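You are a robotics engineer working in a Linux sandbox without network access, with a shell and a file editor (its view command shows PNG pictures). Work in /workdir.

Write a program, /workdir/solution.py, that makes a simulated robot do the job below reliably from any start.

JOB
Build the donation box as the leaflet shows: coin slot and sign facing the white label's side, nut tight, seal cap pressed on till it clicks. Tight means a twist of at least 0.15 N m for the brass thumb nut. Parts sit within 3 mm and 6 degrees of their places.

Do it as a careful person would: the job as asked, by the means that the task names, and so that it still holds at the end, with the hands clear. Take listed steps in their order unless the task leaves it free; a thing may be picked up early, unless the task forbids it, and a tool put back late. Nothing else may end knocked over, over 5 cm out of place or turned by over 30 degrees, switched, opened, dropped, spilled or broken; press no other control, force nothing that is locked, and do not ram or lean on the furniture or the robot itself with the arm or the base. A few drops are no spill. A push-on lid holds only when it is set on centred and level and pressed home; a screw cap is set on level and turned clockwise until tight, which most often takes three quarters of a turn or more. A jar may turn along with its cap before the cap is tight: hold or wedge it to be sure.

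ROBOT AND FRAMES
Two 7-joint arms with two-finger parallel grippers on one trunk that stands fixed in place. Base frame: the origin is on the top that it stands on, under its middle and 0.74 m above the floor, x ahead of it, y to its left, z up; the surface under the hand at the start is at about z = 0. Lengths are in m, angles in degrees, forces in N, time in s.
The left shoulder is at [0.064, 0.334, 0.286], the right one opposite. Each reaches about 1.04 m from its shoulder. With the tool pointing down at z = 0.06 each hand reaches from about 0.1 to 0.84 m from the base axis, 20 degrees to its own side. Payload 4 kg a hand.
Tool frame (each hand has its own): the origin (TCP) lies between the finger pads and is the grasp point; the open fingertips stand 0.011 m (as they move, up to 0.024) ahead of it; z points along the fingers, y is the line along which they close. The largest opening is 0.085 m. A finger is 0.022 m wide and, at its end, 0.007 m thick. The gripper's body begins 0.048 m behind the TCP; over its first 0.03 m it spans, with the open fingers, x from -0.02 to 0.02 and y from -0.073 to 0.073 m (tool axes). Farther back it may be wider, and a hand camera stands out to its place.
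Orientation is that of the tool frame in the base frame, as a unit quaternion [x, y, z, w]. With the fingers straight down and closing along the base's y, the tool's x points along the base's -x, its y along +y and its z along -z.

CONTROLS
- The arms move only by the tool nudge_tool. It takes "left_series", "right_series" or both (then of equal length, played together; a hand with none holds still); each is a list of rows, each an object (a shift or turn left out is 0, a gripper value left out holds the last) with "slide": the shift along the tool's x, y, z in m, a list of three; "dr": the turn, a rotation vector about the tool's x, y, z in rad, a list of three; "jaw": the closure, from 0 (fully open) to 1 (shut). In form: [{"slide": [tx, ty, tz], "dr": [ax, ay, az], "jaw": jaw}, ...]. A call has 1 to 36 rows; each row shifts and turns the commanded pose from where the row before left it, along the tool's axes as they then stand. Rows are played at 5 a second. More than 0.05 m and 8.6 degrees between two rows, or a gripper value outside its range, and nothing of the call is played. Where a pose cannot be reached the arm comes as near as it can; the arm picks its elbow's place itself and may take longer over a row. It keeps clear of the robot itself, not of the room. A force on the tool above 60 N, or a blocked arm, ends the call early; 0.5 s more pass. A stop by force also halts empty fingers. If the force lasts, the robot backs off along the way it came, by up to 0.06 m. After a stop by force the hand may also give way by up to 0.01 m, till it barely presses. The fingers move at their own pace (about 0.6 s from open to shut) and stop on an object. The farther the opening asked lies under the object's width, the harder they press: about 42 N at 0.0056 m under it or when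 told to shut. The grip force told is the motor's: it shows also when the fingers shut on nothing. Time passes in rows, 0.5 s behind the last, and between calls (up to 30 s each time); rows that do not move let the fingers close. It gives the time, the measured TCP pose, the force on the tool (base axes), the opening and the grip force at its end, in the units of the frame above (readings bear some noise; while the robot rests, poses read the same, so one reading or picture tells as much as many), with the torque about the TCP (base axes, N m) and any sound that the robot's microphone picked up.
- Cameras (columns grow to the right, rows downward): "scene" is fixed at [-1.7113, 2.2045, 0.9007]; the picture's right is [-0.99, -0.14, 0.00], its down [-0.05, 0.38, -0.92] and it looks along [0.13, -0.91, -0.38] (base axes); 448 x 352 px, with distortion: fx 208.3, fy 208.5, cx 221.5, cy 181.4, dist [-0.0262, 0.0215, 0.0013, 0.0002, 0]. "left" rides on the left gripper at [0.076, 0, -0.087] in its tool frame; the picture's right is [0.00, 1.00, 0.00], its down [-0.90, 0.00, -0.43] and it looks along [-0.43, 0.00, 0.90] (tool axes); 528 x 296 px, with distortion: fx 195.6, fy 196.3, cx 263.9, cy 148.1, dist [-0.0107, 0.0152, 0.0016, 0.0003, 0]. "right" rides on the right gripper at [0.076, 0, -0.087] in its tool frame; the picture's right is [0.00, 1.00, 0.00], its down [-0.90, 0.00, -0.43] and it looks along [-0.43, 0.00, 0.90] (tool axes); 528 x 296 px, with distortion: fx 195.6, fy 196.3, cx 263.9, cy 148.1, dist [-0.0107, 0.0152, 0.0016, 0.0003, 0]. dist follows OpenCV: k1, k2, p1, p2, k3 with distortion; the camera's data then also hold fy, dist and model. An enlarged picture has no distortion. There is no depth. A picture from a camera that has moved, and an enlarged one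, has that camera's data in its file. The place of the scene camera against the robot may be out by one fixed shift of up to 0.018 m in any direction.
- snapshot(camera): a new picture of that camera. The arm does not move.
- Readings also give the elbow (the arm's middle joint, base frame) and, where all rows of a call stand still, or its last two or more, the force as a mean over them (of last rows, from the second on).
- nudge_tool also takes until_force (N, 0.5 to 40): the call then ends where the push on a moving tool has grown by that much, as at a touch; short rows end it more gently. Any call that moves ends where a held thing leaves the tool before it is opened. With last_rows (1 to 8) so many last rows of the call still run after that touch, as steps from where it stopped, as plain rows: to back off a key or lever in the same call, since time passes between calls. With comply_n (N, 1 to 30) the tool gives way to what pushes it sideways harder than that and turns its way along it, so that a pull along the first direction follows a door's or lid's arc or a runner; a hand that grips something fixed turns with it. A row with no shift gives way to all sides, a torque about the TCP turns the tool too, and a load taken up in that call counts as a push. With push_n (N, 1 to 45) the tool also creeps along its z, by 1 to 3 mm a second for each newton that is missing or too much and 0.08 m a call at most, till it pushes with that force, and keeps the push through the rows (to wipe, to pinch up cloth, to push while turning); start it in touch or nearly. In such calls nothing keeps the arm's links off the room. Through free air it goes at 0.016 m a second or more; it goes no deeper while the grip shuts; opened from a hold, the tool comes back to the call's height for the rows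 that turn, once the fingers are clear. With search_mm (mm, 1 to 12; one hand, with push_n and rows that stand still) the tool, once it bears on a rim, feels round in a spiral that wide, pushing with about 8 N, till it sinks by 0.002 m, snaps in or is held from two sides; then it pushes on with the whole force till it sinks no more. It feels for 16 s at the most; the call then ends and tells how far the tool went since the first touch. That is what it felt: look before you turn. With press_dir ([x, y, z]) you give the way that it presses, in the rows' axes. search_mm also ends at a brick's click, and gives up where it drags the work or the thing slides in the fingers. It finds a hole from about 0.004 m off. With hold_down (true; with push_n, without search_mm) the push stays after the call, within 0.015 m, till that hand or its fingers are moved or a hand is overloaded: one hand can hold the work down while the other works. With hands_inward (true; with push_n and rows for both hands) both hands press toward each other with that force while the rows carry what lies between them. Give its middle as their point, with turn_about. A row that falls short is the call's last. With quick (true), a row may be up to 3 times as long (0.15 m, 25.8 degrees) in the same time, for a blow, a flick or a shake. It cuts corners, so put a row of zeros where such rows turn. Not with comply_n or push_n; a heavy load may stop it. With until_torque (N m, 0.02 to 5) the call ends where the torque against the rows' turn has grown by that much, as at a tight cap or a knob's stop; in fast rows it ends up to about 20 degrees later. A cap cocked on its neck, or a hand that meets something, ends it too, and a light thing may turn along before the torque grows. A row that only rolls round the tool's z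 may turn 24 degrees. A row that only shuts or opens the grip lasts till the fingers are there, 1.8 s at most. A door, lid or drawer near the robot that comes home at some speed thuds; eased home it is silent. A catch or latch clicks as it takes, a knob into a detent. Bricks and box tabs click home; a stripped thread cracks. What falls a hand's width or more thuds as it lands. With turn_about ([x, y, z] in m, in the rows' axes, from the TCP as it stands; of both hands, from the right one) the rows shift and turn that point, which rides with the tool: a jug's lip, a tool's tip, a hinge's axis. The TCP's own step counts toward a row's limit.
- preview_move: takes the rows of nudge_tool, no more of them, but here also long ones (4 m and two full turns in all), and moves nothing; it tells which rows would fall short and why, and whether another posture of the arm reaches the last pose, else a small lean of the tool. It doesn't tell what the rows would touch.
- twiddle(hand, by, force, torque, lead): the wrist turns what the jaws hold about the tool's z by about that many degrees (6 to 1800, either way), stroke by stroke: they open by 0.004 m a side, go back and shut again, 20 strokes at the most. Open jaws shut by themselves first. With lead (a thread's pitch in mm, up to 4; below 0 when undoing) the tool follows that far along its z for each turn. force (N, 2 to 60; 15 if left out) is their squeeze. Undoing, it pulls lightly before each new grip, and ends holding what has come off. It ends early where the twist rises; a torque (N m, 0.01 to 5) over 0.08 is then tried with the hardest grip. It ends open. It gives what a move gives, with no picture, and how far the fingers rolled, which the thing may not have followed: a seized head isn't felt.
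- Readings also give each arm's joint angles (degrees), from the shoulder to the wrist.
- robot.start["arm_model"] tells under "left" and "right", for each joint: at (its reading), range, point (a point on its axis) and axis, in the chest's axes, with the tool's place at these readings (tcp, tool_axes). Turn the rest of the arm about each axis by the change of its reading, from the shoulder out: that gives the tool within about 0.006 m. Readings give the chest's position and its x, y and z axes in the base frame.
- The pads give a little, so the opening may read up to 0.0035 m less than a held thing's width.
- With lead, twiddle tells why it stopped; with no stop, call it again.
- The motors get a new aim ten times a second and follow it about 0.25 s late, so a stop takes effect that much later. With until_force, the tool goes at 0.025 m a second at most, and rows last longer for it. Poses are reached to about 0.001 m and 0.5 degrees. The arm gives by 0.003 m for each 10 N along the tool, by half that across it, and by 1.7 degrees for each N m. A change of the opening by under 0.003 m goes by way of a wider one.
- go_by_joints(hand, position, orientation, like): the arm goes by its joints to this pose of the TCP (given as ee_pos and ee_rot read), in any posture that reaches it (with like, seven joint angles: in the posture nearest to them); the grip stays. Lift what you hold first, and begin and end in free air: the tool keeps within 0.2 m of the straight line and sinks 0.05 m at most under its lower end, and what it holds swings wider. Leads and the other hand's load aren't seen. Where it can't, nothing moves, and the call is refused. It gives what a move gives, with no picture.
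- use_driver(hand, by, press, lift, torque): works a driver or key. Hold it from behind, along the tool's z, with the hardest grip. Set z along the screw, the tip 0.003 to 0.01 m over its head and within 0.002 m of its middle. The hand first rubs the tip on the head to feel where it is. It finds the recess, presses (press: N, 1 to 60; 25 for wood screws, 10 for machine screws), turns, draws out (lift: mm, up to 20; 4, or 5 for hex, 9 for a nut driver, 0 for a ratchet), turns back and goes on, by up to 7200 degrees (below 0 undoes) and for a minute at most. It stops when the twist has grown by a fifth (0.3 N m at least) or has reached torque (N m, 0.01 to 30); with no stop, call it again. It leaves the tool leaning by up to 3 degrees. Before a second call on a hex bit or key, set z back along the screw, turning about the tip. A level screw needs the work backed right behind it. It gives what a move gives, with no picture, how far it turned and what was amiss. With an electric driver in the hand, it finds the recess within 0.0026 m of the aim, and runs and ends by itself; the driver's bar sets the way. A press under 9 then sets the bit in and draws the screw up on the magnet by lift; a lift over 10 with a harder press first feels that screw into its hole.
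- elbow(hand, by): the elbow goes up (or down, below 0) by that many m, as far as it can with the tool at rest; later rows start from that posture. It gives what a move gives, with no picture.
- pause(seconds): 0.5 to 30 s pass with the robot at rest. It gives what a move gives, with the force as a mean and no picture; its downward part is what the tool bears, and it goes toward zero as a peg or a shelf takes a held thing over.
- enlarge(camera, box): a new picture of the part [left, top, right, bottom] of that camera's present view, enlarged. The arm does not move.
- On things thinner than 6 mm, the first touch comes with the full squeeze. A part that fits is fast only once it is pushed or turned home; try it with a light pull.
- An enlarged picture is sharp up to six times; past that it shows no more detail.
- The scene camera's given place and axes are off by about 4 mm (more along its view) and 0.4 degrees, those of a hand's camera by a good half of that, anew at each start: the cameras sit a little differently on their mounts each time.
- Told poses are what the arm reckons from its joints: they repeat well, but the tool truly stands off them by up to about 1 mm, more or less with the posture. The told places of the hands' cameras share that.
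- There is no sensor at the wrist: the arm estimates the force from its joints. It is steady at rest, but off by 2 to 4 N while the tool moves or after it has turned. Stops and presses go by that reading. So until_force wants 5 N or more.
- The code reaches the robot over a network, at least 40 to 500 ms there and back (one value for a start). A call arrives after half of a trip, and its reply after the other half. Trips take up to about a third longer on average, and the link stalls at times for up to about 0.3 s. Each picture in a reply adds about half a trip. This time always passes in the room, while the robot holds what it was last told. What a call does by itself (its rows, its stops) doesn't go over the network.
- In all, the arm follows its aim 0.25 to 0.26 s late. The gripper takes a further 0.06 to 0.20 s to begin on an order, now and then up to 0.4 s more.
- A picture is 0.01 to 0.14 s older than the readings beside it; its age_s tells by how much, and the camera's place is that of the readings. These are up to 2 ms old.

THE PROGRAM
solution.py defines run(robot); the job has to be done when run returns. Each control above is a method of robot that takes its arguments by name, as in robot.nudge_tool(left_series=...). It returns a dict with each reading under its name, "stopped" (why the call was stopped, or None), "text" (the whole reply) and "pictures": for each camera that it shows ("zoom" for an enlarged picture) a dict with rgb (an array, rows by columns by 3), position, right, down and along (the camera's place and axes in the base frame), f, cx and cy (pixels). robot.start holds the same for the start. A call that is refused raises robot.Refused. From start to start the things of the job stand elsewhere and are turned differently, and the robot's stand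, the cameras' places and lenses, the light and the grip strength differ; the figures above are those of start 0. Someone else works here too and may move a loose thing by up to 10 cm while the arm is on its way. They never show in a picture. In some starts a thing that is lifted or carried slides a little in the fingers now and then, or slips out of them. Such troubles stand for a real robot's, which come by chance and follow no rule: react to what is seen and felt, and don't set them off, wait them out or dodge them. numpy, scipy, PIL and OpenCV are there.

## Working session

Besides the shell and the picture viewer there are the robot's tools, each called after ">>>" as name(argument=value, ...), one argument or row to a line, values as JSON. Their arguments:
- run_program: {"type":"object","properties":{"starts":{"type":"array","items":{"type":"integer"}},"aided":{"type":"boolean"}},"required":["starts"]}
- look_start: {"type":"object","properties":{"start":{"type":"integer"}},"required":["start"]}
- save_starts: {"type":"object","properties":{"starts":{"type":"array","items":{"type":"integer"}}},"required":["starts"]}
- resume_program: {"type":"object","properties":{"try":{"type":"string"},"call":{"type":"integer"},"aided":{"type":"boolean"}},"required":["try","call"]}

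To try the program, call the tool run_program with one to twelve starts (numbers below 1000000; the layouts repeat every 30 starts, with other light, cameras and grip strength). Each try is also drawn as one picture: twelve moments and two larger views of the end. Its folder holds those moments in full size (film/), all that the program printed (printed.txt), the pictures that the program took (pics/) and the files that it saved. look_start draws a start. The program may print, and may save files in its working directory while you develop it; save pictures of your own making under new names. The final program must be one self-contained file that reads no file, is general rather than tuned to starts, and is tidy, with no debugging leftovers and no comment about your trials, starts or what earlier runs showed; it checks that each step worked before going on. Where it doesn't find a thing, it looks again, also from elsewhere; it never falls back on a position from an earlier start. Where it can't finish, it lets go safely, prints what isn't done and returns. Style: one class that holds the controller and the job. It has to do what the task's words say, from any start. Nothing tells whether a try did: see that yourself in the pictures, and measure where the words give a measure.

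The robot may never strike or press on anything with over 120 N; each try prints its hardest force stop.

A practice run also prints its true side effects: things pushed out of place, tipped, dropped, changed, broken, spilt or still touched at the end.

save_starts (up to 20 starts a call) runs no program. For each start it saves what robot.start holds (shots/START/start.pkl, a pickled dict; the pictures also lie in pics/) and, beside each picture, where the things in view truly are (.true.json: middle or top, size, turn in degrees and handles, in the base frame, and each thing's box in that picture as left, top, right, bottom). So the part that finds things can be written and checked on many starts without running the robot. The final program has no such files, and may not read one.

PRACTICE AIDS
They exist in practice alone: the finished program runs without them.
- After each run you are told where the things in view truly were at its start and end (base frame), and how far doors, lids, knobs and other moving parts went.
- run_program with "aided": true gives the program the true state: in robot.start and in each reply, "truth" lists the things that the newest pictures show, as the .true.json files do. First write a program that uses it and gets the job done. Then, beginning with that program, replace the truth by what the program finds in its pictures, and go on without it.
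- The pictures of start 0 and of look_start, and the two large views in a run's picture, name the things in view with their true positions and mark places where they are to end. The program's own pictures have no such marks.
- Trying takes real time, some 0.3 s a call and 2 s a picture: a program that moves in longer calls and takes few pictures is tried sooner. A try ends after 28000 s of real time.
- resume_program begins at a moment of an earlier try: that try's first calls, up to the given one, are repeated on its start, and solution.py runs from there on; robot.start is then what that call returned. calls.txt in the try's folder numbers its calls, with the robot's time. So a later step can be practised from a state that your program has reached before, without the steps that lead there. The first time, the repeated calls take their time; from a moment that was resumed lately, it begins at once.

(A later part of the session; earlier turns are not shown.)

```bash
cd /workdir && cat src/d_vision.py
```

```text
    # Pictures

    def picture(self, hand, points=None):
        """The whole picture of a hand's camera, or an enlarged one that has these points in it."""
        if points is None:
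            picture = self.call("snapshot", camera=hand)["pictures"][hand]
        else:
            lens = SimpleNamespace(pose=self.tool(hand) @ CAMERA @ self.mount[hand], **vars(LENS))
            pixels = np.clip(project(lens, points), 0, 2 * LENS.centre)
            half = LENS.centre * np.clip(((np.ptp(pixels, axis=0) / 2 + 6) / LENS.centre).max(), 0.17, 1)
            middle = np.clip((pixels.min(0) + pixels.max(0)) / 2, half, 2 * LENS.centre - half)
            box = np.round([*middle - half, *middle + half]).astype(int).tolist()
            picture = self.call("enlarge", camera=hand, box=box)["pictures"]["zoom"]
        return picture, np.concatenate([self.arm(hand)[:9], self.arm(OTHER[hand])])

    def view(self, hand, picture, screens):
        """A picture made ready for measuring; screens are the boxes round the arms in it."""
        rgb = picture["rgb"]
        focal = np.array([picture["f"], picture.get("fy", picture["f"])])
        centre = np.array([picture["cx"], picture["cy"]]) - 0.5
        if "dist" in picture:
            lens = np.array([[focal[0], 0, centre[0]], [0, focal[1], centre[1]], [0, 0, 1]])
            maps = cv2.initUndistortRectifyMap(lens, np.array(picture["dist"]), None, lens,
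                                               rgb.shape[1::-1], cv2.CV_32FC1)
            rgb = cv2.remap(rgb, *maps, cv2.INTER_LINEAR, borderMode=cv2.BORDER_REPLICATE)
        pose = frame(np.multiply(picture["position"], 1000))
        axes = np.column_stack([picture[axis] for axis in ("right", "down", "along")])
        pose[:3, :3] = Rotation.from_matrix(axes).as_matrix()
        rgb = np.float32(rgb / self.white[hand])
        mix = np.float32([[0.33, 0.7, 0.35], [0.33, -0.7, 0.35], [0.33, 0, -0.7]])
        return SimpleNamespace(pose=pose @ self.mount[hand], focal=focal, centre=centre, rgb=rgb,
                               channels=rgb @ mix, screens=screens, cache={})

    def look(self, hand, points):
        return self.view(hand, *self.picture(hand, points))

    def calibrate(self, hand):
        """Finds how the camera sits on its mount from where it sees the open fingers."""
        tool = self.tool(hand)
        view = self.look(hand, apply(tool, 1.05 * MODELS["fingers"].corners))
        view.screens = view.screens[:0]
        fitted, _ = self.fit({"fingers": tool}, [view], (2.5, 2.5, 4), 0.2, tool, slack=0.01)
        if self.rate(fitted, [view]).good:
            self.mount[hand] = inv(view.pose) @ tool @ inv(fitted["fingers"]) @ view.pose

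    def balance(self, hand, pictures):
        """Takes the camera's colour cast from the brightest quarter of what it saw."""
        pixels = np.vstack([picture["rgb"][:170].reshape(-1, 3) for picture in pictures])
        least = pixels.min(1)
        bright = pixels[(least >= np.percentile(least, 75)) & (pixels.max(1) < 250)]
        if len(bright):
            self.white[hand] = np.median(bright, 0) / np.median(bright, 0).mean()

    @staticmethod
    def smoothed(view, sigma):
        """The blurred picture and the gradient that its grain has."""
        sigma = round(sigma, 1)
        if sigma not in view.cache:
            image = cv2.GaussianBlur(view.channels, (0, 0), sigma)
            grain = np.percentile(norm(np.diff(image[::3], axis=1), axis=2), 35)
            view.cache[sigma] = image, max(float(grain), 0.1 / sigma)
        return view.cache[sigma]

    @staticmethod
    def colour_maps(view):
        """How much each pixel has of each of COLOURS, from 0 to 1."""
        if "colours" not in view.cache:
            image = cv2.GaussianBlur(view.rgb, (0, 0), 0.8)
            top = image.max(2) + 8
            green, warm = (image[..., 1] - image[..., 0]) / top, (image[..., 1] - image[..., 2]) / top
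            light = top / np.percentile(top, 85)
            plain = 0.17 - np.hypot(green, warm)
            paper = cv2.morphologyEx(image[..., 1], cv2.MORPH_CLOSE, np.ones((11, 11), np.uint8)) + 8
            ink = cv2.blur(1 - (image[..., 1] + 8) / paper, (3, 3))
            view.cache["colours"] = np.clip(0.5 + np.array([
                np.minimum(green - 0.2, 0.2 - warm) / 0.15,
                np.minimum(np.minimum(warm - 0.25, green + 0.47), 0.05 - green) / 0.15,
                np.minimum(-green - 0.35, 0.11 - np.abs(warm)) / 0.1,
                (0.42 - light) / 0.2,
                np.minimum(plain, light - 0.25) / 0.1,
                np.minimum(plain, -0.02 - warm) / 0.04,
                (ink - 0.07) / 0.08]), 0, 1)
        return view.cache["colours"]

    def evidence(self, view, cell, depth, screens):
        """Coarse maps of what speaks for an edge in each of eight directions and for each colour.
        They are 0 where something known stands in front of that depth."""
        if ("maps", cell) not in view.cache:
            image, grain = self.smoothed(view, 1.0 if cell < 6 else 1.5)
            across, along = np.gradient(image, axis=(1, 0))
            slopes = np.array([norm(np.cos(a) * along - np.sin(a) * across, axis=2)
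                               for a in np.arange(8) * np.pi / 8])
            steepest = slopes.max(0) + 1e-6
            strength = np.maximum(steepest / grain - 1.5, 0)
            layers = []
            for edge in strength / (strength + 3) * (slopes / steepest) ** 16:
                edge = cv2.blur(edge, (3, 3))
                edge = cv2.dilate(edge, np.ones((cell | 1, cell | 1), np.uint8))
                layers.append(edge - cv2.blur(edge, (8 * cell + 1, 8 * cell + 1)) - 0.03)
            layers += list(0.5 * self.colour_maps(view) - 0.25)
            view.cache["maps", cell] = np.float32([cv2.blur(layer, (cell, cell)) for layer in layers])
        maps = view.cache["maps", cell]
        height, width = maps.shape[1:]
        pixels = lattice(np.arange(2, height, 4), np.arange(2, width, 4))[:, ::-1]
        rays = np.c_[(pixels - view.centre) / view.focal, np.ones(len(pixels))] @ view.pose[:3, :3].T
        eye = view.pose[:3, 3]
        ends = eye + rays * np.minimum((eye[2] - depth) / np.maximum(-rays[:, 2:], 1e-3), 3000)
        free = np.float32(~blocked(eye, ends, np.concatenate([view.screens, screens])))
        free = cv2.resize(free.reshape(height // 4, -1), (width, height))
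        free[[0, -1]] = free[:, [0, -1]] = 0
        return maps * free

    # Finding parts

    def scan(self, model, views, places, orientations, screens):
        """Scores for the model in each orientation with its middle over each of the places."""
        middle = np.median(places, 0)
        turned = orientations @ frame(-model.middle)
        turned[:, 2, 3] -= apply(turned, model.points)[..., 2].min(1)
        every = max(1, int(1.5 * model.coarse / model.step))
        scores = np.zeros((len(places), len(turned)), np.float32)
        tiles = np.unique(places[:, :2] // (20 * model.coarse), axis=0, return_inverse=True)[1]
        for view in views:
            inward, eye = inv(view.pose), view.pose[:3, 3]
            cell = int(np.clip(round(model.coarse * view.focal[0] / norm(middle - eye)), 1, 24))
            maps = self.evidence(view, cell, middle[2] + 12, screens)
            height, width = maps.shape[1:]
            for tile in range(tiles.max() + 1):
                chosen = tiles.ravel() == tile
                here = places[chosen].mean(0)
                eyes = apply(inv(turned), [eye - here])[:, 0]
                points, tangents, shown = outline(model, eyes)
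                points, shown = apply(turned, points[:, ::every]), shown[:, ::every]
                ahead = points + tangents[::every] @ turned[:, :3, :3].swapaxes(1, 2)
                start = project(view, points + here)
                if (np.abs(start - (width / 2, height / 2)) > (width, height)).any(-1).all():
                    continue
                run = project(view, ahead + here) - start
                layer = np.round(np.arctan2(run[..., 1], run[..., 0]) * 8 / np.pi) % 8
                seen = exposed(model, model.spots, eyes)
                weight = np.hstack([mask / np.maximum(mask.sum(1, keepdims=True), 1) for mask in (shown, seen)])
                layer = np.hstack([layer, np.broadcast_to(8 + model.colours, seen.shape)])
                points = np.concatenate([points, apply(turned, model.spots)], 1) @ inward[:3, :3].T
                used = weight > 0
                x, y, z = (np.float32(a)[:, None] + np.float32(b) for a, b in
                           zip(points[used].T, apply(inward, places[chosen]).T))
                z = np.maximum(z, 1)
                (fx, fy), (cx, cy) = view.focal.tolist(), view.centre.tolist()
                row = np.clip(y / z * fy + cy, 0, height - 1).astype(np.int32)
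                row += np.int32(layer[used] * height)[:, None]
                found = maps.take(row * width + np.clip(x / z * fx + cx, 0, width - 1).astype(np.int32))
                found *= np.float32(weight[used])[:, None]
                scores[chosen] += np.add.reduceat(found, np.r_[0, used.sum(1).cumsum()[:-1]]).T
        return scores, turned

    def likely_places(self, model, views, places, screens):
        """Those of the places over which the views show most of the model's colour."""
        votes = np.zeros(len(places))
        for view in views:
            maps = self.evidence(view, 2, np.median(places[:, 2]) + 12, screens)
            pixels = project(view, places + (0, 0, min(model.middle[2], 15))) + 0.5
            column, row = np.clip(pixels, 0, np.array(maps.shape[:0:-1]) - 1).astype(int).T
            votes += np.clip(maps[8 + COLOURS.index(model.colour), row, column], -0.1, 1)
        best = np.argsort(-votes)[:1200]
        return places[best[votes[best] >= min(votes.max() / 2, votes.max())]]

    def search(self, name, views, places, orientations, count=6):
        """Ratings of the best few poses of a thing over these places, best first."""
        model, members = MODELS[name], self.group(name, np.eye(4))
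        screens = self.solids("board", *members)
        if model.colour and len(members) == 1:
            places = self.likely_places(model, views, places, screens)
        scores, turned = self.scan(model, views, places, orientations, screens)
        others = np.concatenate([TABLE, self.solids(name, "trunk", "stand", "base", *self.built)])
        found = []
        for _ in range(count):
            place, turn = np.unravel_index(scores.argmax(), scores.shape)
            alike = deviation(model, turned, turned[turn])[1] < 35
            scores[np.ix_(norm(places - places[place], axis=1) < model.size / 3, alike)] = -np.inf
            poses, trued = self.fit(self.group(name, frame(places[place]) @ turned[turn]), views,
                                    (0.7 * model.coarse, 0.7 * model.coarse, model.rock),
                                    (model.rock, model.rock, 4))
            rating = self.rate(poses, trued)
            rating.pose = poses[name]
            rating.good &= clearance(rating.pose @ model.solids, others, 1) > -10
            found.append(rating)
        return sorted(found, key=lambda rating: (not rating.good, -rating.score))

    def edge_samples(self, poses, view):
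        """The edge points that a view can show, their pixels and normals, and their share of all."""
        eye, samples, total = view.pose[:3, 3], [], 0
        for name, pose in poses.items():
            points, tangents, shown = outline(MODELS[name], apply(inv(pose), [eye]))
            both = np.hstack([apply(pose, points[shown]), tangents[shown[0]] @ pose[:3, :3].T])
            samples.append(both[self.in_sight(view, both[:, :3], self.screens(name, poses))])
            total += len(both)
        points, tangents = np.hsplit(np.vstack(samples), 2)
        pixels = project(view, points)
        run = project(view, points + 0.1 * tangents) - pixels
        return points, pixels, unit(run[:, ::-1] * (1, -1)), len(points) / max(total, 1)

    @staticmethod
    def in_sight(view, points, screens):
        pixels, eye = project(view, points), view.pose[:3, 3]
        keep = (pixels > 2).all(1) & (pixels < np.array(view.rgb.shape[1::-1]) - 3).all(1)
        near = points[keep] + 4 * unit(eye - points[keep])
        keep[keep] = ~blocked(eye, near, np.concatenate([view.screens, screens]))
        return keep

    def edges_near(self, view, pixels, normals, reach, sigma):
        """Offsets along the normals and weights of the four strongest edges near each pixel."""
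        image, grain = self.smoothed(view, sigma)
        step = max(0.5, sigma / 2)
        count = int(np.ceil(reach / step)) + 2
        offsets = np.arange(-count, count + 1) * step
        line = pixels[:, None] + normals[:, None] * offsets[:, None]
        aside = normals[:, None, ::-1] * (-1, 1) * max(1, sigma)
        profile = sum(cv2.remap(image, np.float32(line + k * aside), None, cv2.INTER_LINEAR,
                                borderMode=cv2.BORDER_REPLICATE) for k in range(-2, 3)) / 5
        slope = norm(profile[:, 2:] - profile[:, :-2], axis=2) / (2 * step * grain)
        before, here, after = slope[:, :-2], slope[:, 1:-1], slope[:, 2:]
        peaks = np.where((here > before) & (here >= after), np.maximum(here - 1.2, 0), 0)
        bend = np.minimum(before - 2 * here + after, -1e-9)
        offsets = offsets[2:-2] + step * np.clip(0.5 * (before - after) / bend, -1, 1)
        best = np.argsort(-peaks, 1)[:, :4]
        peaks = np.take_along_axis(peaks, best, 1)
        return np.take_along_axis(offsets, best, 1), peaks / (peaks + 3)

    def fit(self, guess, views, spread, swing, axes=np.eye(4), slack=1.0):
        """Moves guessed poses as one body until their edges lie on those in the views. The guess is
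        good to about spread along and swing about the axes. Each view may be a little askew, and
        is given back set right."""
        pivot = np.mean([apply(pose, [MODELS[name].middle])[0] for name, pose in guess.items()], 0)
        ranges = np.array([norm(view.pose[:3, 3] - pivot) for view in views])
        askew = slack * np.maximum(0.5, 0.004 * ranges) * [view.focal[0] for view in views] / ranges
        sigma = np.r_[np.broadcast_to(spread, 3), np.broadcast_to(swing, 3), np.repeat(askew, 2)]
        state, scale, axes = np.zeros(len(sigma)), 1.0, axes[:3, :3]
        poses, middle, trued = guess, pivot, [copy(view) for view in views]
        for level in range(7):
            terms, finest = [], True
            for index, view in enumerate(trued):
                points, pixels, normals, _ = self.edge_samples(poses, view)
                if len(points) < 5:
                    continue
                local = apply(inv(view.pose), points)
                gain = normals * view.focal / local[:, 2:]
                gain = np.c_[gain, -(gain * local[:, :2]).sum(1) / local[:, 2]] @ view.pose[:3, :3].T
                slope = np.zeros((len(points), len(sigma)))
                slope[:, :6] = np.c_[gain @ axes, np.radians(np.cross(points - middle, gain)) @ axes]
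                slope[:, 6 + 2 * index:8 + 2 * index] = normals
                slope *= sigma
                doubt = scale * np.sqrt((slope ** 2).sum(1).mean())
                width = max(0.8, doubt / 4)
                finest &= doubt < 1.5
                offsets, weights = self.edges_near(view, pixels, normals, max(3, 2.5 * doubt),
                                                   np.clip(width / 2.5, 0.8, 3))
                terms.append((slope / width, offsets / width, weights))
            if not terms:
                break
            state += self.best_step(*(np.float32(np.vstack(term)) for term in zip(*terms)), state, scale,
                                    500 if level < 2 else 50)
            change = state * sigma
            middle = pivot + axes @ change[:3]
            motion = frame(middle, axes @ change[3:6]) @ frame(-pivot)
            poses = {name: motion @ pose for name, pose in guess.items()}
            for view, original, slip in zip(trued, views, change[6:].reshape(-1, 2)):
                view.centre = original.centre + slip
            if finest:
                break
            scale /= 2.5
        return poses, trued

    def best_step(self, slope, offsets, weights, state, scale, tries):
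        """The step that brings most model points on to an edge, climbed to from random starts."""
        prior, rows = len(slope) / 150, np.arange(len(slope))

        def matches(steps, width):
            misses = (steps @ slope.T)[:, None] - offsets.T
            return weights.T * np.exp(-0.5 / width ** 2 * misses ** 2)

        def ranked(steps, width):
            gain = matches(steps, width).max(1).sum(1) - 0.5 * prior * ((steps + state) ** 2).sum(1)
            return steps[np.argsort(-gain)]

        steps = np.float32(self.random.normal(size=(tries, len(state))) * scale)
        steps[0] = steps[:tries // 2, 6:] = 0
        steps = ranked(steps, 1.5)[:2 + tries // 30]
        for width in (2, 2, 1.5, 1.5, 1, 1, 1, 1):
            match = matches(steps, width)
            aim, pull = offsets[rows, match.argmax(1)], match.max(1) / width ** 2
            curve = (pull[:, None] * slope.T) @ slope + prior * np.eye(len(state))
            steps = np.float32(np.linalg.solve(curve, ((pull * aim) @ slope - prior * state)[..., None])[..., 0])
        return ranked(steps, 1)[0]

    def rate(self, poses, views):
        """How well poses agree with the views: in their edges, their colours and their marks."""
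        edges, spots, shown = [], [np.zeros((0, 3))], 0.0
        for view in views:
            _, pixels, normals, share = self.edge_samples(poses, view)
            if len(pixels) < 5:
                continue
            offsets, weights = self.edges_near(view, pixels, normals, 3, 0.8)
            edges += list((weights * np.exp(-0.5 * offsets ** 2)).max(1))
            shown += share
            for name, pose in poses.items():
                model = MODELS[name]
                eye, points = apply(inv(pose), [view.pose[:3, 3]]), apply(pose, model.spots)
                facing = (unit(eye - model.spots) * model.normals).sum(1) - 0.15
                keep = (facing > 0) & exposed(model, model.spots, eye)[0]
                keep &= self.in_sight(view, points, self.screens(name, poses))
                column, row = np.round(project(view, points[keep])).astype(int).T
                spots.append(np.c_[self.colour_maps(view)[model.colours[keep], row, column], facing[keep],
                                   np.array(COLOURS)[model.colours[keep]] == model.mark])
        match, weight, marked = np.vstack(spots).T
        edges = np.mean(edges) if edges else 0.0
        colours = (match @ weight + 0.7) / (weight.sum() + 1)
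        marks = (match - 0.5) @ (weight * marked) / (weight @ marked + 1)
        good = edges > min(MODELS[name].sure for name in poses) and colours > 0.55 and shown > 0.15
        return SimpleNamespace(edges=edges, colours=colours, marks=marks, shown=shown, good=good,
                               score=(edges + 0.5 * colours + 0.3 * marks) * min(1, 2 * shown))

    def resting_places(self, name, near, reach):
        """A grid of places round a point: on the table or the board, and on top of what is there."""
        steps = np.arange(-reach, reach + 1, MODELS[name].coarse)
        ground = lattice(near[0] + steps, near[1] + steps, [0])
        ground = ground[(ground[:, 0] > -100) & (ground[:, 0] < 950)]
        places = [ground.copy()]
        for other, pose in self.placed().items():
            for solid in pose @ MODELS[other].solids if other not in (name, "leaflet") else ():
                top = solid[2, 3] + np.abs(solid[2, :3]).sum()
                over = blocked(np.array([*solid[:2, 3], 2e4]), ground, solid[None])
                if other == "board":
                    places[0][over, 2] = 7
                elif name in ORDER:
                    places.append(ground[over] + (0, 0, top))
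        if name in ORDER and "base" in self.loose and norm(self.loose["base"][:2, 3] - near[:2]) < reach + 40:
            places.append(apply(self.loose["base"], lattice([-3, 3], [-3, 3], range(24, 180, 4))))
        return np.vstack(places)
```

```bash
cd /workdir && cat src/e_find.py; cat dev/hook.py dev/mk.sh dev/lg.sh dev/off.py dev/ed.py dev/show.py
```

```text
    # Looking for things

    def survey(self, stations):
        """Looks the table over with the free hands and finds the things whose place is not known."""
        views = []
        self.go_home(*self.free_hands())
        for hand in self.free_hands():
            shots = [self.picture(hand) for x, y, z, yaw, lean in stations
                     if self.travel(hand, shift(x, SIDE[hand] * y, z) @ down(SIDE[hand] * yaw, lean))]
            self.go_home(hand)
            if shots:
                self.balance(hand, [picture for picture, _ in shots])
                views += [self.view(hand, *shot) for shot in shots]
        for name in ("leaflet", "board", "base", "lid", "case", "sign", "nut", "cap"):
            if name == "sign" and "board" in self.loose and "stand" not in self.loose:
                self.find_stand(views)
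            if name not in self.placed():
                best = self.search(name, views, self.resting_places(name, (430, -50), 650), MODELS[name].rests)[0]
                if best.good:
                    self.loose[name] = best.pose

    def find_stand(self, views):
        """Sees at which end of the board the sign stands, and which way it faces."""
        found = []
        for end, face in product(turns((0, 360, 180)), repeat=2):
            stand = self.loose["board"] @ end @ STAND_ON_BOARD
            poses, trued = self.fit({"sign": stand @ face}, views, (3, 3, 1), 2)
            found.append((self.rate(poses, trued), poses["sign"], stand))
        rating, sign, stand = max(found, key=lambda item: item[0].score)
        if rating.good:
            self.loose.update(sign=sign, stand=stand)

    def vantages(self, hand, name, earlier):
        """Tool poses from which a hand sees a part, and the cost of each; it is low where the view
        adds much to those from the earlier eyes."""
        model, pose = MODELS[name], self.placed()[name]
        target = apply(pose, [model.middle])[0]
        screens = np.concatenate([self.solids("board", *self.group(name, pose)), self.arm(OTHER[hand])])
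        eyes = np.vstack([apply(ROUND @ spin(z=turn), [(away, 0, 410)])[:, 0] + (*target[:2], 0)
                          for away in (140, 220, 300) for turn in (0, 15)] + earlier)
        count, insights = len(eyes) - len(earlier), insight(model, pose, eyes, screens)
        merits = 0.8 * np.linalg.slogdet(insights + insights[count:].sum(0) + 0.005 * np.eye(6))[1]
        for eye, merit in zip(eyes[:count], merits):
            front = -pose[:3, 1] @ unit(eye - target) if model.mark else 0
            merit += 3 * max(front, 0) + min([40] + [angle(eye - target, other - target) for other in earlier]) / 20
            for yaw in range(0, 360, 30):
                x, y, z = unit(target - eye) @ down(yaw)[:3, :3]
                lean = np.degrees(np.arctan2(-x, z)) - 10
                if abs(y) < 0.55 and -35 < lean < 50:
                    tool = frame(eye) @ down(yaw, lean) @ frame(-CAMERA[:3, 3])
                    step = inv(self.aim[hand]) @ tool
                    yield tool, abs(y) + norm(step[:3, 3]) / 500 + norm(turn_of(step)) / 200 - merit

    def take_vantage(self, hands, name, earlier):
        """Brings one of these hands to where it sees a part well, and tells which hand."""
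        options = []
        for hand in hands:
            tools, costs = map(np.array, zip(*self.vantages(hand, name, earlier)))
            options += [(cost, hand, tool) for cost, tool in zip(costs + posture(hand, tools)[0], tools)]
        for cost, hand, tool in sorted(options, key=lambda option: option[0]):
            robot = np.concatenate([TRUNK, self.arm(OTHER[hand])])
            if np.isfinite(cost) and clearance(tool @ gripper(85), robot) > 45 and self.travel(hand, tool):
                return hand
        raise RuntimeError(f"no camera can get a view of the {name}")

    @staticmethod
    def surroundings(name, pose, margin):
        corners = MODELS[name].corners
        return apply(pose, corners + margin * np.sign(corners - MODELS[name].middle))

    def examine(self, name, guess):
        """Looks closely at a part from two sides or more. Gives the views if its pose is then sure."""
        model, views, self.loose[name] = MODELS[name], [], guess
        places = self.resting_places(name, apply(guess, [model.middle])[0], 5 * model.coarse)
        while len(views) < 5:
            views.append(self.next_view(name, views, self.surroundings(name, self.loose[name], 15)))
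            if len(views) < 2:
                continue
            found = self.search(name, views, places, model.rests)
            if not found[0].good or found[0].edges < model.sure + 0.15:
                found += self.search(name, views, places, self.any_turns(300 if model.round else 2000))
            best = max(found, key=lambda rating: (rating.good, rating.score))
            if not best.good:
                del self.loose[name]
                return None
            self.loose[name] = best.pose
            rivals = [rating.score for rating in found if max(deviation(model, rating.pose, best.pose)) > 15]
            if max(rivals, default=0) < best.score - 0.04 and (not model.mark or best.marks > 0.15):
                break
        return views

    def next_view(self, name, views, points):
        hand = self.take_vantage(self.free_hands(), name, [view.pose[:3, 3] for view in views])
        return self.look(hand, points)

    def any_turns(self, count):
        orientations = np.tile(np.eye(4), (count, 1, 1))
        orientations[:, :3, :3] = Rotation.from_quat(self.random.normal(size=(count, 4))).as_matrix()
        return orientations

    def guesses(self, name):
        """Where a part may be: where it was, then round about there, then anywhere on the table."""
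        if name in self.loose:
            self.astray[name] = self.loose[name]
            yield self.loose[name]
        if name in self.astray:
            model, last, views, tried = MODELS[name], self.astray[name][:3, 3], [], []
            self.loose[name] = self.astray[name]
            for _ in range(3):
                views.append(self.next_view(name, views, last + lattice((-170, 170), (-170, 170), [0])))
            del self.loose[name]
            for rating in self.search(name, views, self.resting_places(name, last, 200), model.rests):
                if len(tried) < 2 and all(deviation(model, rating.pose, pose)[0] > 30 for pose in tried):
                    tried.append(rating.pose)
                    yield rating.pose
        for stations in (FIRST_ROUND, SECOND_ROUND):
            self.survey(stations)
            if name in self.loose:
                yield self.loose[name]

    def locate(self, name):
        """Finds a part, and gives the views that show it. If that fails, all counts as it stood."""
        known = dict(self.loose)
        try:
            for guess in self.guesses(name):
                views = self.examine(name, guess)
                if views:
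                    known = self.loose
                    return views
        finally:
            self.loose = known
        raise LookupError(f"the {name} is nowhere to be seen")

    def true_views(self, views):
        """Finds the box as built so far in the views, and gives them back set right by it."""
        poses, views = self.fit(self.assembly(), views, (3, 3, 1), (0.2, 0.2, 1.5))
        if not self.rate(poses, views).good:
            raise RuntimeError("the box is not where it was")
        self.loose["base"] = poses["base"]
        return views

    def find_in_hand(self, views):
        """Measures how the carried part sits: it can slide between the pads and swing in them."""
        tool, name, found = self.tool(self.held.hand), self.held.name, []
        pads = tool @ shift(z=fingertip(self.held.grip.width) - 8)
        for swing in (0, -15, 15, -30, 30, -50, 50):
            guess = pads @ spin(y=swing) @ inv(pads) @ tool @ self.held.pose
            poses, trued = self.fit({name: guess}, views, (5, 0.5, 5), (0.7, 5, 0.7), tool, slack=0.5)
            found.append((self.rate(poses, trued), poses[name]))
            if found[0][0].edges > MODELS[name].sure + 0.1:
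                break
        rating, pose = max(found, key=lambda item: item[0].score)
        if not rating.good:
            raise RuntimeError(f"the {name} cannot be made out in the hand")
        self.held.pose = inv(tool) @ pose

    def accept(self, name, views, seat):
        """Takes a part as fitted if the views show it on that seat."""
        model, found = MODELS[name], []
        before, views = self.assembly()["base"], self.true_views(views)
        seat = self.loose["base"] @ inv(before) @ seat
        for height in (0, 7):
            poses, trued = self.fit({name: seat @ shift(z=height)}, views, 2.5, 2.5, slack=0.3)
            found.append((self.rate(poses, trued), poses[name]))
        rating, pose = max(found, key=lambda item: item[0].score)
        distance, turn = deviation(model, pose, seat)
        if not rating.good or distance > 2.5 or turn > (8 if model.round else 4.5):
            return False
        self.loose.pop(name, None)
        self.built[name] = inv(self.loose["base"]) @ (seat if model.round else pose)
        return True



# ---- development hook
import pickle, time, traceback, functools
_LOG=open('log.txt','w'); _T={}; _N=[0]; _D=[0]
_KEY=dict(board='board',leaflet='leaflet',base='box base',case='coin case',lid='slot lid',nut='thumb',cap='seal cap',sign='appeal')
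def _log(self,*a): print(f"{self.reading.get('clock',0):6.1f} #{_N[0]:<3d}"+' '*_D[0],*a,file=_LOG,flush=True)
def _r(x,n=1): return np.round(np.asarray(x,float),n).tolist()
def _err(name,pose):
    o=[v for n,v in _T.items() if _KEY.get(name,'?') in n]
    c=apply(pose,[MODELS[name].middle])[0]; tilt=np.degrees(np.arccos(np.clip(pose[2,2],-1,1))); yaw=np.degrees(np.arctan2(pose[1,0],pose[0,0]))
    if not o: return f"at{_r(c)} y{yaw:.1f} t{tilt:.1f}"
    o=o[0]; per=dict(board=180,case=90,nut=1,cap=1).get(name,360)
    return f"at{_r(c,0)} t{tilt:.1f} ERR{_r(c-np.array(o['centre'])*1000)} y{(yaw-o['yaw']+per/2)%per-per/2:.1f} t{tilt-o['tilt']:.1f}"
def _wrap(name,after=None,nest=True):
    f=getattr(DonationBox,name)
    @functools.wraps(f)
    def g(self,*a,**k):
        if after is None: _log(self,'>',name,*[x for x in a if isinstance(x,(str,int,float))])
        _D[0]+=nest
        try: r=f(self,*a,**k)
        except (RuntimeError,LookupError) as e:
            if not hasattr(e,'seen'): e.seen=1; _log(self,'!!',name,e)
            raise
        finally: _D[0]-=nest
        if after: after(self,r,*a,**k)
        return r
    setattr(DonationBox,name,g)
def _call(self,r,name,**k):
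    _N[0]+=1
    for t in r.get('truth',[]): _T[t['name']]=t
    if name in('snapshot','enlarge'): return
    if name=='preview_move':
        if 'short' in r['text']: _log(self,'preview',r['text'][:200])
        return
    h=k.get('hand') or ('left' if 'left_series' in k else 'right'); rows=k.get(h+'_series',[])
    extra=[l for l in r['text'].split('\n') if not l.startswith(('left_','right_','chest','clock','left joints','right joints','truth'))]
    opt={a:b for a,b in k.items() if a in('until_force','search_mm','by')}
    if rows and 'jaw' in rows[0]: _log(self,'. jaw',h[0],round(self.gap(h),1),*extra); return
    _log(self,'.',name[:5],h[0],len(rows),opt or '',_r(self.tool(h)[:3,3]),'F',_r(r[h+'_wrist_force'],0),'j',[int(x) for x in r[h+'_joint angles']],*[e[:170] for e in extra])
def _rate(self,r,poses,views):
    r.txt=f"e{r.edges:.2f} c{r.colours:.2f} m{r.marks:.2f} s{r.shown:.1f} ={r.score:.2f}"+('' if r.good else ' BAD')
    if not _D[1:]: n=list(poses)[0]; _log(self,'rate','+'.join(poses),r.txt,_err(n,poses[n]))
_search=DonationBox.search
def _s(self,name,views,places,orient,count=6):
    _D.append(1); t=time.process_time()
    try: r=_search(self,name,views,places,orient,count)
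    finally: _D.pop()
    _log(self,'search',name,len(views),len(orient),r[0].txt,_err(name,r[0].pose),'|',*[f"{x.score:.2f}({max(deviation(MODELS[name],x.pose,r[0].pose)):.0f})" for x in r[1:]],f"{time.process_time()-t:.0f}s"); return r
DonationBox.search=_s
def _pic(self,r,hand,points=None):
    if not SAVE: return
    pickle.dump(dict(picture=r[0],screens=r[1],hand=hand,mount=self.mount[hand],white=self.white[hand],placed=self.placed(),truth=dict(_T),tool=self.tool(hand),loose=dict(self.loose),built=dict(self.built),held=self.held,reading={k:v for k,v in self.reading.items() if k!='pictures'}),open(f'v{_N[0]:03d}.pkl','wb'))
SAVE=True
_wrap('call',_call,False); _wrap('rate',_rate,False); _wrap('picture',_pic,False)
for _n in 'survey examine locate pick close_in hand_over put_down line_up insert accept add tighten place_base press_cap regain release finish'.split(): _wrap(_n)
_wrap('take_vantage',lambda self,r,*a:_log(self,'vantage',r,_r((self.tool(r)@CAMERA)[:3,3],0)))
_wrap('approach',lambda self,r,hand,pose,grip:_log(self,'approach',hand,r,'lean',_r(angle((pose@grip.pose)[:3,2],(0,0,-1)),0),'grip',_r(grip.pose[:3,3],0),_r(grip.pose[:3,2],2)))
_wrap('find_in_hand',lambda self,r,*a:_log(self,'in hand',_r((self.held.grip.pose@self.held.pose)[:3,3]),_r(turn_of(self.held.grip.pose@self.held.pose))))
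_wrap('lower',lambda self,r,*a:_log(self,'height',_r(self.height_over_seat())))
_run=run
def run(robot):
    try: _run(robot)
    except Exception: print(traceback.format_exc()[-700:]); traceback.print_exc(file=_LOG)
    for n,v in _T.items():
        if any(k in n for k in list(_KEY.values())[2:]): print('TRUE',n,v['centre'],v['yaw'],v['tilt'],v['foot_top_z'],file=_LOG,flush=True)
#!/bin/bash
cd /workdir; cat src/?_*.py > tmp/final.py
if [ "$1" = final ]; then cp tmp/final.py solution.py; else cat tmp/final.py dev/hook.py > solution.py; fi
python3 -c "import ast;ast.parse(open('solution.py').read())"
#!/bin/bash
# lg.sh run from-pattern [lines] : short log
f=$(ls -d /workdir/runs/$1*|head -1)/log.txt
sed -n "/$2/,\$p" $f | grep -v "preview\|go_by\|vantage\| jaw \|> examine\|> locate" | awk '!/\. nudge/ || /stopped|heard|search_mm/' | sed 's/ j \[[^]]*\]//; s/(.*hand): the force on the tool changed.*/force/; s/^ *[0-9.]* //; s/\.0\([],]\)/\1/g; s/, /,/g; s/  */ /g' | cut -c1-${W:-170} | head -${3:-60}
import os; os.environ['OMP_NUM_THREADS']=os.environ['OPENBLAS_NUM_THREADS']='1'
import pickle,time,sys,glob
src=''.join(open(f).read() for f in sorted(glob.glob('/workdir/src/?_*.py'))); open('/workdir/tmp/final.py','w').write(src)
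exec(compile(src,'/workdir/tmp/final.py','exec'))
cv2.setNumThreads(1); np.set_printoptions(suppress=True,precision=2,linewidth=150)
KEY=dict(board='board',leaflet='leaflet',base='box base',case='coin case',lid='slot lid',nut='thumb',cap='seal cap',sign='appeal')
def T(t,k): return [v for n,v in t.items() if KEY[k] in n][0]
def setpose(J,h,M,gap=85):
    J.reading[h+'_ee_pos']=M[:3,3]/1000; J.reading[h+'_ee_rot']=Rotation.from_matrix(M[:3,:3]).as_quat(); J.reading[h+'_finger_gap']=gap/1000
def home(h): return PARKED[h]
def new():
    r=SimpleNamespace(reading={})
    for h in SIDE: setpose(r,h,home(h))
    return DonationBox(SimpleNamespace(start=r.reading))
def truepose(t,k):
    o=T(t,k); c=np.array(o['centre'])*1000
    if k=='leaflet': return frame((*c[:2],0))@spin(z=o['yaw'])@shift(y=-96.5)@spin(x=60)
    if k=='board': return frame((*c[:2],0))@spin(z=o['yaw'])
    return frame(c)@spin(z=o['yaw'])@spin(x=o['tilt'] if o['tilt']>20 else 0)@frame(-MODELS[k].middle)
def draw(J,v,poses,s=1,im=None,col=(0,0,255)):
    if im is None: im=cv2.resize(v.rgb.clip(0,255).astype(np.uint8)[...,::-1],None,fx=s,fy=s,interpolation=cv2.INTER_CUBIC)
    for a in ((J.edge_samples(poses,v)[1]+0.5)*s-0.5): cv2.circle(im,tuple(np.round(a*16).astype(int)),10,col,-1,cv2.LINE_AA,4)
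    return im
def err(k,pose,t):
    o=T(t,k); m=MODELS[k]; c=apply(pose,[m.middle])[0]
    yaw=np.degrees(np.arctan2(pose[1,0],pose[0,0])); per=dict(board=180,case=90,nut=1,cap=1).get(k,360)
    tilt=np.degrees(np.arccos(np.clip(pose[2,2],-1,1)))
    return np.round(c-np.array(o['centre'])*1000,1),round((yaw-o['yaw']+per/2)%per-per/2,1),round(tilt-o['tilt'],1)
def loadv(f,J=None):
    d=pickle.load(open(f,'rb')); J=J or new(); J.mount[d['hand']]=d['mount']; J.white[d['hand']]=d['white']; J.loose,J.built,J.held,J.reading=d['loose'],d['built'],d['held'],d['reading']
    return J,J.view(d['hand'],d['picture'],d['screens']),d
def ed(p,*pairs):
    import glob
    p=glob.glob(f'/workdir/src/{p}_*.py')[0] if len(p)==1 else p; s=open(p).read()
    for a,b in zip(pairs[::2],pairs[1::2]):
        assert s.count(a)==1,(s.count(a),a[:80]); s=s.replace(a,b)
    open(p,'w').write(s)
def sub(p,name,new):
    import glob,re
    p=glob.glob(f'/workdir/src/{p}_*.py')[0]; s=open(p).read()
    m=re.search(r'^( *)(@staticmethod\n *)?def '+name+r'\(.*?(?=^\1(def |@|# [A-Z]|class )|^def |^[A-Z]|\Z)',s,re.S|re.M); assert m,name
    tail=s[m.start():m.end()]; gap=tail[len(tail.rstrip('\n')):]
    open(p,'w').write(s[:m.start()]+(new.strip('\n')+gap if new.strip() else '')+s[m.end():])
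exec(open('dev/off.py').read())
# show.py run nums... : pictures with the believed poses drawn in
run=glob.glob(f'runs/{sys.argv[1]}*')[0]; ims=[]; plain='-p' in sys.argv
for n in [a for a in sys.argv[2:] if a!='-p']:
    J,v,d=loadv(f'{run}/v{int(n):03d}.pkl'); s=640/v.rgb.shape[1]
    poses={k:p for k,p in d['placed'].items() if k in ORDER+('base',)}
    im=draw(J,v,poses,s) if poses and not plain else cv2.resize(v.rgb.clip(0,255).astype(np.uint8)[...,::-1],None,fx=s,fy=s,interpolation=cv2.INTER_CUBIC)
    cv2.putText(im,n+d['hand'][0],(3,14),0,0.5,(0,255,255),2); ims.append(cv2.resize(im,(640,360)))
if len(ims)%2 and len(ims)>1: ims.append(ims[0]*0)
cv2.imwrite('tmp/m.png',np.vstack([np.hstack(ims[i:i+2]) for i in range(0,len(ims),2)]))
```

```bash
cd /workdir && cat src/f_job.py; cat tmp/q7.py
```

```text
    # Planning grips

    def best_hold(self, hand, name, poses, hold, grip, lift):
        """Of these poses of a part, the one at which the hand can best grip it or let it go, and
        lift it so far: its cost and the pose. hold is the tool's pose in the part's frame."""
        tools = poses @ hold
        run = np.array([tools @ shift(z=-grip.back * share) for share in (0, 0.5, 1)] + [shift(z=lift) @ tools])
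        strain, limbs = posture(hand, run.reshape(-1, 4, 4))
        costs = strain.reshape(4, -1).max(0) + (angle(tools[:, :3, 2], (0, 0, -1)) / 40) ** 2 + grip.cost
        others, best = self.solids("board", *self.group(name, hold)), (np.inf, None)
        floor = np.concatenate([TABLE, self.loose.get("board", shift(z=-50)) @ MODELS["board"].solids])
        for index in np.argsort(costs):
            if costs[index] >= best[0]:
                break
            opened = (run[:3, index, None] @ gripper(grip.opening)).reshape(-1, 4, 4)
            body = np.concatenate([opened, tools[index] @ gripper(grip.width), limbs[index::len(tools)]])
            room = clearance(body, others, 12)
            cost = costs[index] + (12 - room) / 6
            if (cost < best[0] and room > 0.5 and clearance(body, floor, 1) > 0
                    and clearance(opened, poses[index] @ self.bulk(name), 1) > 0):
                best = cost, poses[index]
        return best

    def seats(self, name):
        """The poses in which a part may end."""
        model = MODELS[name]
        return self.assembly()[model.parent] @ frame(model.seat) @ model.twins[model.twins[:, 2, 2] > 0]

    def seating(self, hand, name, hold, grip):
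        return self.best_hold(hand, name, self.seats(name), hold, grip, MODELS[name].stops[0])

    def plan_meeting(self, giver, name, pose, grip):
        """How the other hand can take over a part, held at this pose in the giver's tool frame,
        so as to fit it: the giver's tool pose, the part's pose in it and the taker's grip."""
        model, taker = MODELS[name], OTHER[giver]
        giving = np.concatenate([gripper(grip.width), gripper(grip.opening), shift(z=-30) @ gripper(grip.opening)])
        places = np.array([frame(place) for place in lattice((300, 380, 460), (-120, 0, 120), (170, 250, 330))])
        tools = (places[:, None] @ self.any_turns(1500)).reshape(-1, 4, 4)
        own = posture(giver, tools)[0] + posture(giver, tools @ shift(z=-grip.back))[0] + tools[:, 2, 3] / 150
        tools, own = tools[np.isfinite(own)], own[np.isfinite(own)]
        things, least, best = np.concatenate([TABLE, self.solids(name)]), np.inf, None
        for other in model.grips:
            finish = self.seating(taker, name, other.pose, other)[0]
            for twin in pose @ model.twins if np.isfinite(finish) else ():
                run = np.array([twin @ other.pose @ shift(z=-other.back * share) for share in (0, 0.5, 1)])
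                taking = np.concatenate([*(run[:, None] @ gripper(other.opening)), run[0] @ gripper(other.width)])
                room = clearance(giving, taking, 6)
                if room < 1.5:
                    continue
                costs = own + finish + (6 - room) / 2 + sum(posture(taker, tools @ step)[0] for step in run[::2])
                everything = np.concatenate([giving, taking, twin @ model.solids])
                for index in np.argsort(costs)[:60]:
                    if costs[index] < least and clearance(tools[index] @ everything, things, 36) > 35:
                        least, best = costs[index], (tools[index], twin, other)
        return best

    def plan_pick(self, name):
        """Ways to pick a part up, best first: hand, the part's pose as gripped, and grip."""
        model, pose, options = MODELS[name], self.loose[name], []
        if model.round:
            pose = pose @ spin(z=np.degrees(np.arctan2(pose[2, 1], pose[2, 0])))
        for hand, (index, grip) in product(SIDE, enumerate(model.grips)):
            cost, twin = self.best_hold(hand, name, pose @ model.twins, grip.pose, grip, 50)
            if np.isfinite(cost):
                finish = self.seating(hand, name, grip.pose, grip)[0] if name in ORDER else 0
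                cost += min(finish, 30) + 0.4 * self.picks.count((name, hand, index))
                options.append((cost, np.isfinite(finish), hand, twin, index))
        for _, direct, hand, twin, index in sorted(options, key=lambda option: option[0]):
            if direct or self.plan_meeting(hand, name, inv(model.grips[index].pose), model.grips[index]):
                self.picks.append((name, hand, index))
                yield hand, twin, model.grips[index]

    # Handling parts

    def approach(self, hand, pose, grip):
        """Opens the hand and brings it to just short of a part, if there is a way."""
        self.jaws(hand, grip.opening)
        return self.travel(hand, pose @ grip.pose @ shift(z=-grip.back))

    def close_in(self, hand, name, pose, grip, spread=(2.5, 2.5, 0.7), swing=0.5):
        """Looks at the part once more, as it may have been moved, then goes in and grips it."""
        poses, views = self.fit({name: pose}, [self.look(hand, self.surroundings(name, pose, 10))], spread, swing)
        if not self.rate(poses, views).good:
            raise RuntimeError(f"the {name} is not where it was")
        goal = poses[name] @ grip.pose
        self.settle(hand, goal @ shift(z=10 - grip.back))
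        self.move(hand, goal, 10, until_force=8)
        if norm((self.tool(hand) - goal)[:3, 3]) < 3:
            self.jaws(hand, 0)
            if self.gripping(hand, grip):
                return
        self.withdraw(hand, grip)
        raise RuntimeError(f"the fingers did not get hold of the {name}")

    def withdraw(self, hand, grip):
        self.jaws(hand, grip.opening)
        self.aim[hand] = self.tool(hand)
        self.move(hand, self.aim[hand] @ shift(z=-grip.back), 15)

    def pick(self, name):
        for hand, pose, grip in self.plan_pick(name):
            self.go_home(OTHER[hand])
            if self.approach(hand, pose, grip):
                self.close_in(hand, name, pose, grip)
                del self.loose[name]
                self.held = SimpleNamespace(hand=hand, name=name, grip=grip, pose=inv(grip.pose))
                self.move(hand, shift(z=20) @ self.aim[hand], 10)
                return
        self.set_up = False
        raise RuntimeError(f"there is no way to grip the {name}")

    def release(self):
        held, self.loose[self.held.name], self.held = self.held, self.placed()[self.held.name], None
        self.withdraw(held.hand, held.grip)

    def hand_over(self):
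        """Passes the carried part to the other hand, which can hold it as it is to be fitted."""
        giver, taker, name = self.held.hand, OTHER[self.held.hand], self.held.name
        self.go_home(taker)
        meeting = self.plan_meeting(giver, name, self.held.pose, self.held.grip)
        if meeting is None:
            raise RuntimeError(f"the {name} cannot be handed over")
        tool, twin, grip = meeting
        twin = inv(self.held.pose) @ twin
        self.go(giver, tool)
        self.find_in_hand([self.look(giver, self.surroundings(name, self.placed()[name], 15))])
        pose = self.placed()[name] @ twin
        if not self.approach(taker, pose, grip):
            raise RuntimeError(f"the {taker} hand cannot get to the {name}")
        self.close_in(taker, name, pose, grip, 2, 1.5)
        old, self.held = self.held, SimpleNamespace(hand=taker, name=name, grip=grip, pose=inv(grip.pose))
        self.withdraw(giver, old.grip)
        self.go_home(giver)

    def workable(self, base):
        """Whether the base stands level there, within reach of both hands and with room for them."""
        over = frame(base[:3, 3])
        tools = over @ shift(z=280) @ ROUND @ down(0)
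        walls = self.solids("board", "stand", "base", *ORDER)
        parts = [self.loose[name] @ MODELS[name].solids for name in ("nut", "cap") if name in self.loose]
        return (base[2, 2] > np.cos(np.radians(1.5))
                and all(clearance(part, base @ boxes((-86, 86, -86, 86, 0, 180)), 1) > 0 for part in parts)
                and clearance(over @ boxes((-125, 125, -125, 125, 170, 450)), walls, 1) > 0
                and all(posture(hand, tools)[0].min() < 1.5 for hand in SIDE))

    def free_places(self, name, turned):
        """Poses on the board with room round them for a thing turned like this, best first."""
        model, board = MODELS[name], self.loose.get("board")
        if board is None:
            return []
        height = 7 - apply(turned, model.corners)[:, 2].min() * (turned[2, 2] < 0.999)
        others, options = self.solids(name, "board"), []
        for place in apply(board, lattice(range(-270, 271, 15), range(-105, 106, 15), [height])):
            pose = frame(place) @ turned
            room = clearance(pose @ model.solids, others, 70)
            on_board = (np.abs(apply(inv(board) @ pose, model.corners)[:, :2]) < (274, 104)).all()
            if on_board and room > 15 and (name != "base" or self.workable(pose)):
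                options.append((norm(place[:2] - (350, 0)) / 100 - room / 25, pose))
        return [pose for _, pose in sorted(options, key=lambda option: option[0])]

    def put_down(self):
        """Stands the carried part on a free place of the board, upright if the hand can do that."""
        hand, name, hold = self.held.hand, self.held.name, inv(self.held.pose)
        now = frame(turn=turn_of(self.placed()[name]))
        upright = frame(turn=unit(np.cross(now[:3, 2], (0, 0, 1))) * angle(now[:3, 2], (0, 0, 1))) @ now
        for pose in (pose for turned in (upright, now) for pose in self.free_places(name, turned)):
            if (np.isfinite(self.best_hold(hand, name, pose[None], hold, self.held.grip, 30)[0])
                    and self.travel(hand, shift(z=22) @ pose @ hold)):
                break
        self.move(hand, shift(z=-self.placed()[name][2, 3] - 10) @ self.aim[hand], 10, until_force=8)
        self.release()

    def line_up(self, height):
        """Measures the box and the carried part with both cameras and brings the part over its seat."""
        hand, name = self.held.hand, self.held.name
        for _ in range(3):
            trued = self.true_views(self.look_at_work(name, self.placed()[name]))
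            self.find_in_hand(trued)
            seat = self.nearest_seat(name, self.placed()[name])
            if np.isinf(self.best_hold(hand, name, seat[None], inv(self.held.pose), self.held.grip, 0)[0]):
                raise RuntimeError(f"the {name} has slid too far in the fingers")
            miss = inv(self.placed()[name]) @ seat @ shift(z=height)
            self.settle(hand, seat @ shift(z=height) @ inv(self.held.pose))
            if norm(miss[:3, 3]) < 4 and norm(turn_of(miss)) < 4:
                break

    def look_at_work(self, name, pose):
        seat = self.seats(name)[0][:3, 3]
        points = np.vstack([self.surroundings(name, pose, 10), seat + lattice((-48, 48), (-48, 48), (-25, 10))])
        return [self.look(hand, points) for hand in SIDE]

    def nearest_seat(self, name, pose):
        return min(self.seats(name), key=lambda seat: norm(turn_of(inv(pose) @ seat)))

    def height_over_seat(self):
        name = self.held.name
        return (inv(self.seats(name)[0]) @ self.placed()[name])[2, 3]

    def lower(self, distance, force=8):
        """Moves the carried part along the rod until it meets that force; tells whether it did not."""
        axis, hand = self.loose["base"][:3, 2], self.held.hand
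        return self.move(hand, frame(-distance * axis) @ self.aim[hand], 10, until_force=force)

    def insert(self):
        """Brings the carried part over the box and down on to its seat, feeling for it if need be."""
        hand, name, stops = self.held.hand, self.held.name, MODELS[self.held.name].stops
        seat = self.seating(hand, name, inv(self.held.pose), self.held.grip)[1]
        if seat is None:
            raise RuntimeError(f"the {name} cannot be fitted as it is held")
        self.go(hand, seat @ shift(z=stops[0]) @ inv(self.held.pose))
        self.take_vantage([OTHER[hand]], name, [(self.tool(hand) @ CAMERA)[:3, 3]])
        for height in stops:
            if height != stops[0]:
                self.lower(self.height_over_seat() - height)
            self.line_up(height)
        self.heard = ""
        for _ in range(4):
            self.lower(self.height_over_seat() + 5)
            if self.height_over_seat() < 3.5:
                return
            way = -self.loose["base"][:3, 2] @ self.aim[hand][:3, :3]
            self.play(hand, [{}] * 5, push_n=10, search_mm=5, press_dir=way.tolist())
        self.lower(self.height_over_seat() - stops[0], 15)
        raise RuntimeError(f"the {name} does not go on to its seat")

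    # The job

    def begin(self):
        self.go_home(*SIDE)
        for hand in SIDE:
            self.calibrate(hand)
        self.survey(FIRST_ROUND)
        if not all(name in self.loose for name in ("leaflet", "board", "base", *ORDER)):
            self.survey(SECOND_ROUND)

    def place_base(self):
        """Leaves the base where it is if the box can be built there; else stands it on the board."""
        if not self.held:
            self.locate("base")
            base = self.loose["base"]
            level = spin(z=np.degrees(np.arctan2(base[1, 0], base[0, 0])))
            if self.workable(base) or not self.free_places("base", level):
                return
            self.pick("base")
        self.put_down()
        self.locate("base")
        if not self.workable(self.loose["base"]):
            raise RuntimeError("the base does not stand well")

    def add(self, name):
        """Fits one part, and checks with both cameras that it sits on its seat."""
        if not self.held:
            views = self.locate(name)
            seat = self.nearest_seat(name, self.loose[name])
            if (deviation(MODELS[name], self.loose[name], seat)[0] < 10 and (name != "cap" or self.clicked)
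                    and self.accept(name, views, seat)):
                return
            self.pick(name)
        if np.isinf(self.seating(self.held.hand, name, inv(self.held.pose), self.held.grip)[0]):
            self.hand_over()
        self.insert()
        if name == "cap":
            self.press_cap()
        self.release()
        seat = self.nearest_seat(name, self.loose[name])
        if not self.accept(name, self.look_at_work(name, seat), seat):
            raise RuntimeError(f"the {name} does not sit on its seat")

    def press_cap(self):
        """Presses the cap till it clicks. If no click is heard, a light pull tells whether it is on."""
        for force in (18, 32):
            if "snap" not in self.heard:
                self.lower(15, force)
        if "snap" not in self.heard and self.lower(-15, 6):
            raise RuntimeError("the cap does not click")
        self.clicked = True

    def tighten(self):
        """Turns the nut down the thread until the twist is well over what is asked."""
        grip, nut = MODELS["nut"].grips[0], self.assembly()["nut"]
        holds = {hand: self.best_hold(hand, "nut", nut @ ROUND, grip.pose, grip, 0) for hand in SIDE}
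        hand = min(SIDE, key=lambda hand: holds[hand][0])
        self.go_home(*SIDE)
        if holds[hand][1] is None or not self.approach(hand, holds[hand][1], grip):
            raise RuntimeError("no hand can get to the nut")
        self.close_in(hand, "nut", holds[hand][1], grip)
        rises = 0
        for _ in range(6):
            height = (inv(self.loose["base"]) @ self.tool(hand) @ inv(grip.pose))[2, 3]
            if rises == 2 or height < NUT_TIGHT - 2:
                break
            turn = np.clip((height - NUT_TIGHT + 2) / NUT_PITCH * 360, 180, 1800)
            reply = self.call("twiddle", hand=hand, by=int(turn), lead=NUT_PITCH, torque=0.3, force=25)
            rises = rises + 1 if "torque asked" in reply["text"] else 0
        self.withdraw(hand, grip)
        self.take_vantage([OTHER[hand]], "nut", [(self.tool(hand) @ CAMERA)[:3, 3]])
        del self.built["nut"]
        seat = self.loose["base"] @ shift(z=NUT_TIGHT)
        self.loose["nut"] = seat
        self.tight = self.accept("nut", self.look_at_work("nut", seat), seat) and rises == 2
        if not self.tight:
            raise RuntimeError("the nut is not tight")

    def steps_left(self):
        steps = [(f"the {name} is not fitted", name not in self.built, lambda name=name: self.add(name))
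                 for name in ORDER]
        steps.insert(3, ("the nut is not tight", not self.tight, self.tighten))
        steps.insert(0, ("the base is not set up", not self.set_up, self.set_up_base))
        return [(text, step) for text, needed, step in steps if needed]

    def set_up_base(self):
        self.place_base()
        self.set_up = True

    def regain(self, in_a_row):
        """Gets back to a known state after something went wrong."""
        self.go_home(*self.free_hands())
        if self.held and in_a_row % 3 == 0:
            self.put_down()
            self.go_home(*SIDE)
        if self.set_up:
            self.check_box()

    def check_box(self):
        """Makes sure that the box stands where it stood, or else finds it again."""
        views = []
        for _ in range(2):
            views.append(self.next_view("base", views, self.surroundings("base", self.loose["base"], 15)))
        try:
            self.true_views(views)
        except RuntimeError:
            if self.held:
                self.rise(self.held.hand)
            self.locate("base")
            self.set_up = self.workable(self.loose["base"])

    def build(self):
        in_a_row = 0
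        try:
            self.begin()
            while self.steps_left() and in_a_row < 8:
                try:
                    if in_a_row:
                        self.regain(in_a_row)
                    self.go_home(*self.free_hands())
                    self.steps_left()[0][1]()
                    in_a_row = 0
                except RuntimeError as trouble:
                    print(f"Trying again: {trouble}.")
                    in_a_row += 1
        except (LookupError, RuntimeError) as trouble:
            print(f"Stopping: {trouble}.")
        self.finish()

    def finish(self):
        """Sets down what is still held, takes the hands clear and says how far the job got."""
        for step in (lambda: self.held and self.put_down(), lambda: self.go_home(*self.free_hands())):
            try:
                step()
            except RuntimeError as trouble:
                print(f"While clearing the hands: {trouble}.")
        left = [text for text, _ in self.steps_left()]
        print("Not done: " + "; ".join(left) + "." if left else "The donation box is built.")


def run(robot):
    DonationBox(robot).build()
exec(open('dev/off.py').read())
J,v,d=loadv('runs/027_start18/v105.pkl')
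g=MODELS['case'].grips[1]; del J.loose['case']; J.held=SimpleNamespace(hand='right',name='case',grip=g,pose=inv(g.pose))
seat=J.seating('right','case',g.pose,g)[1]; M=seat@shift(z=180)@g.pose; print(M); setpose(J,'right',M,3); setpose(J,'left',home('left')); J.aim={h:J.tool(h) for h in SIDE}
t0=time.time(); o=list(J.vantages('left','case',[(M@CAMERA)[:3,3]])); print(len(o),time.time()-t0)
tools=np.array([a for a,b in o]); c=np.array([b for a,b in o])+posture('left',tools)[0]
print(J.arm('right')[-1])
n=0
for i in np.argsort(c)[:np.isfinite(c).sum()]:
    cl=clearance(tools[i]@gripper(85),np.concatenate([TRUNK,J.arm('right')]))
    if cl>45:
        r=J.route('left',tools[i]); print(round(c[i],1),(tools[i]@CAMERA)[:3,3],cl,None if r is None else len(r)); n+=1
        if n>10: break
```

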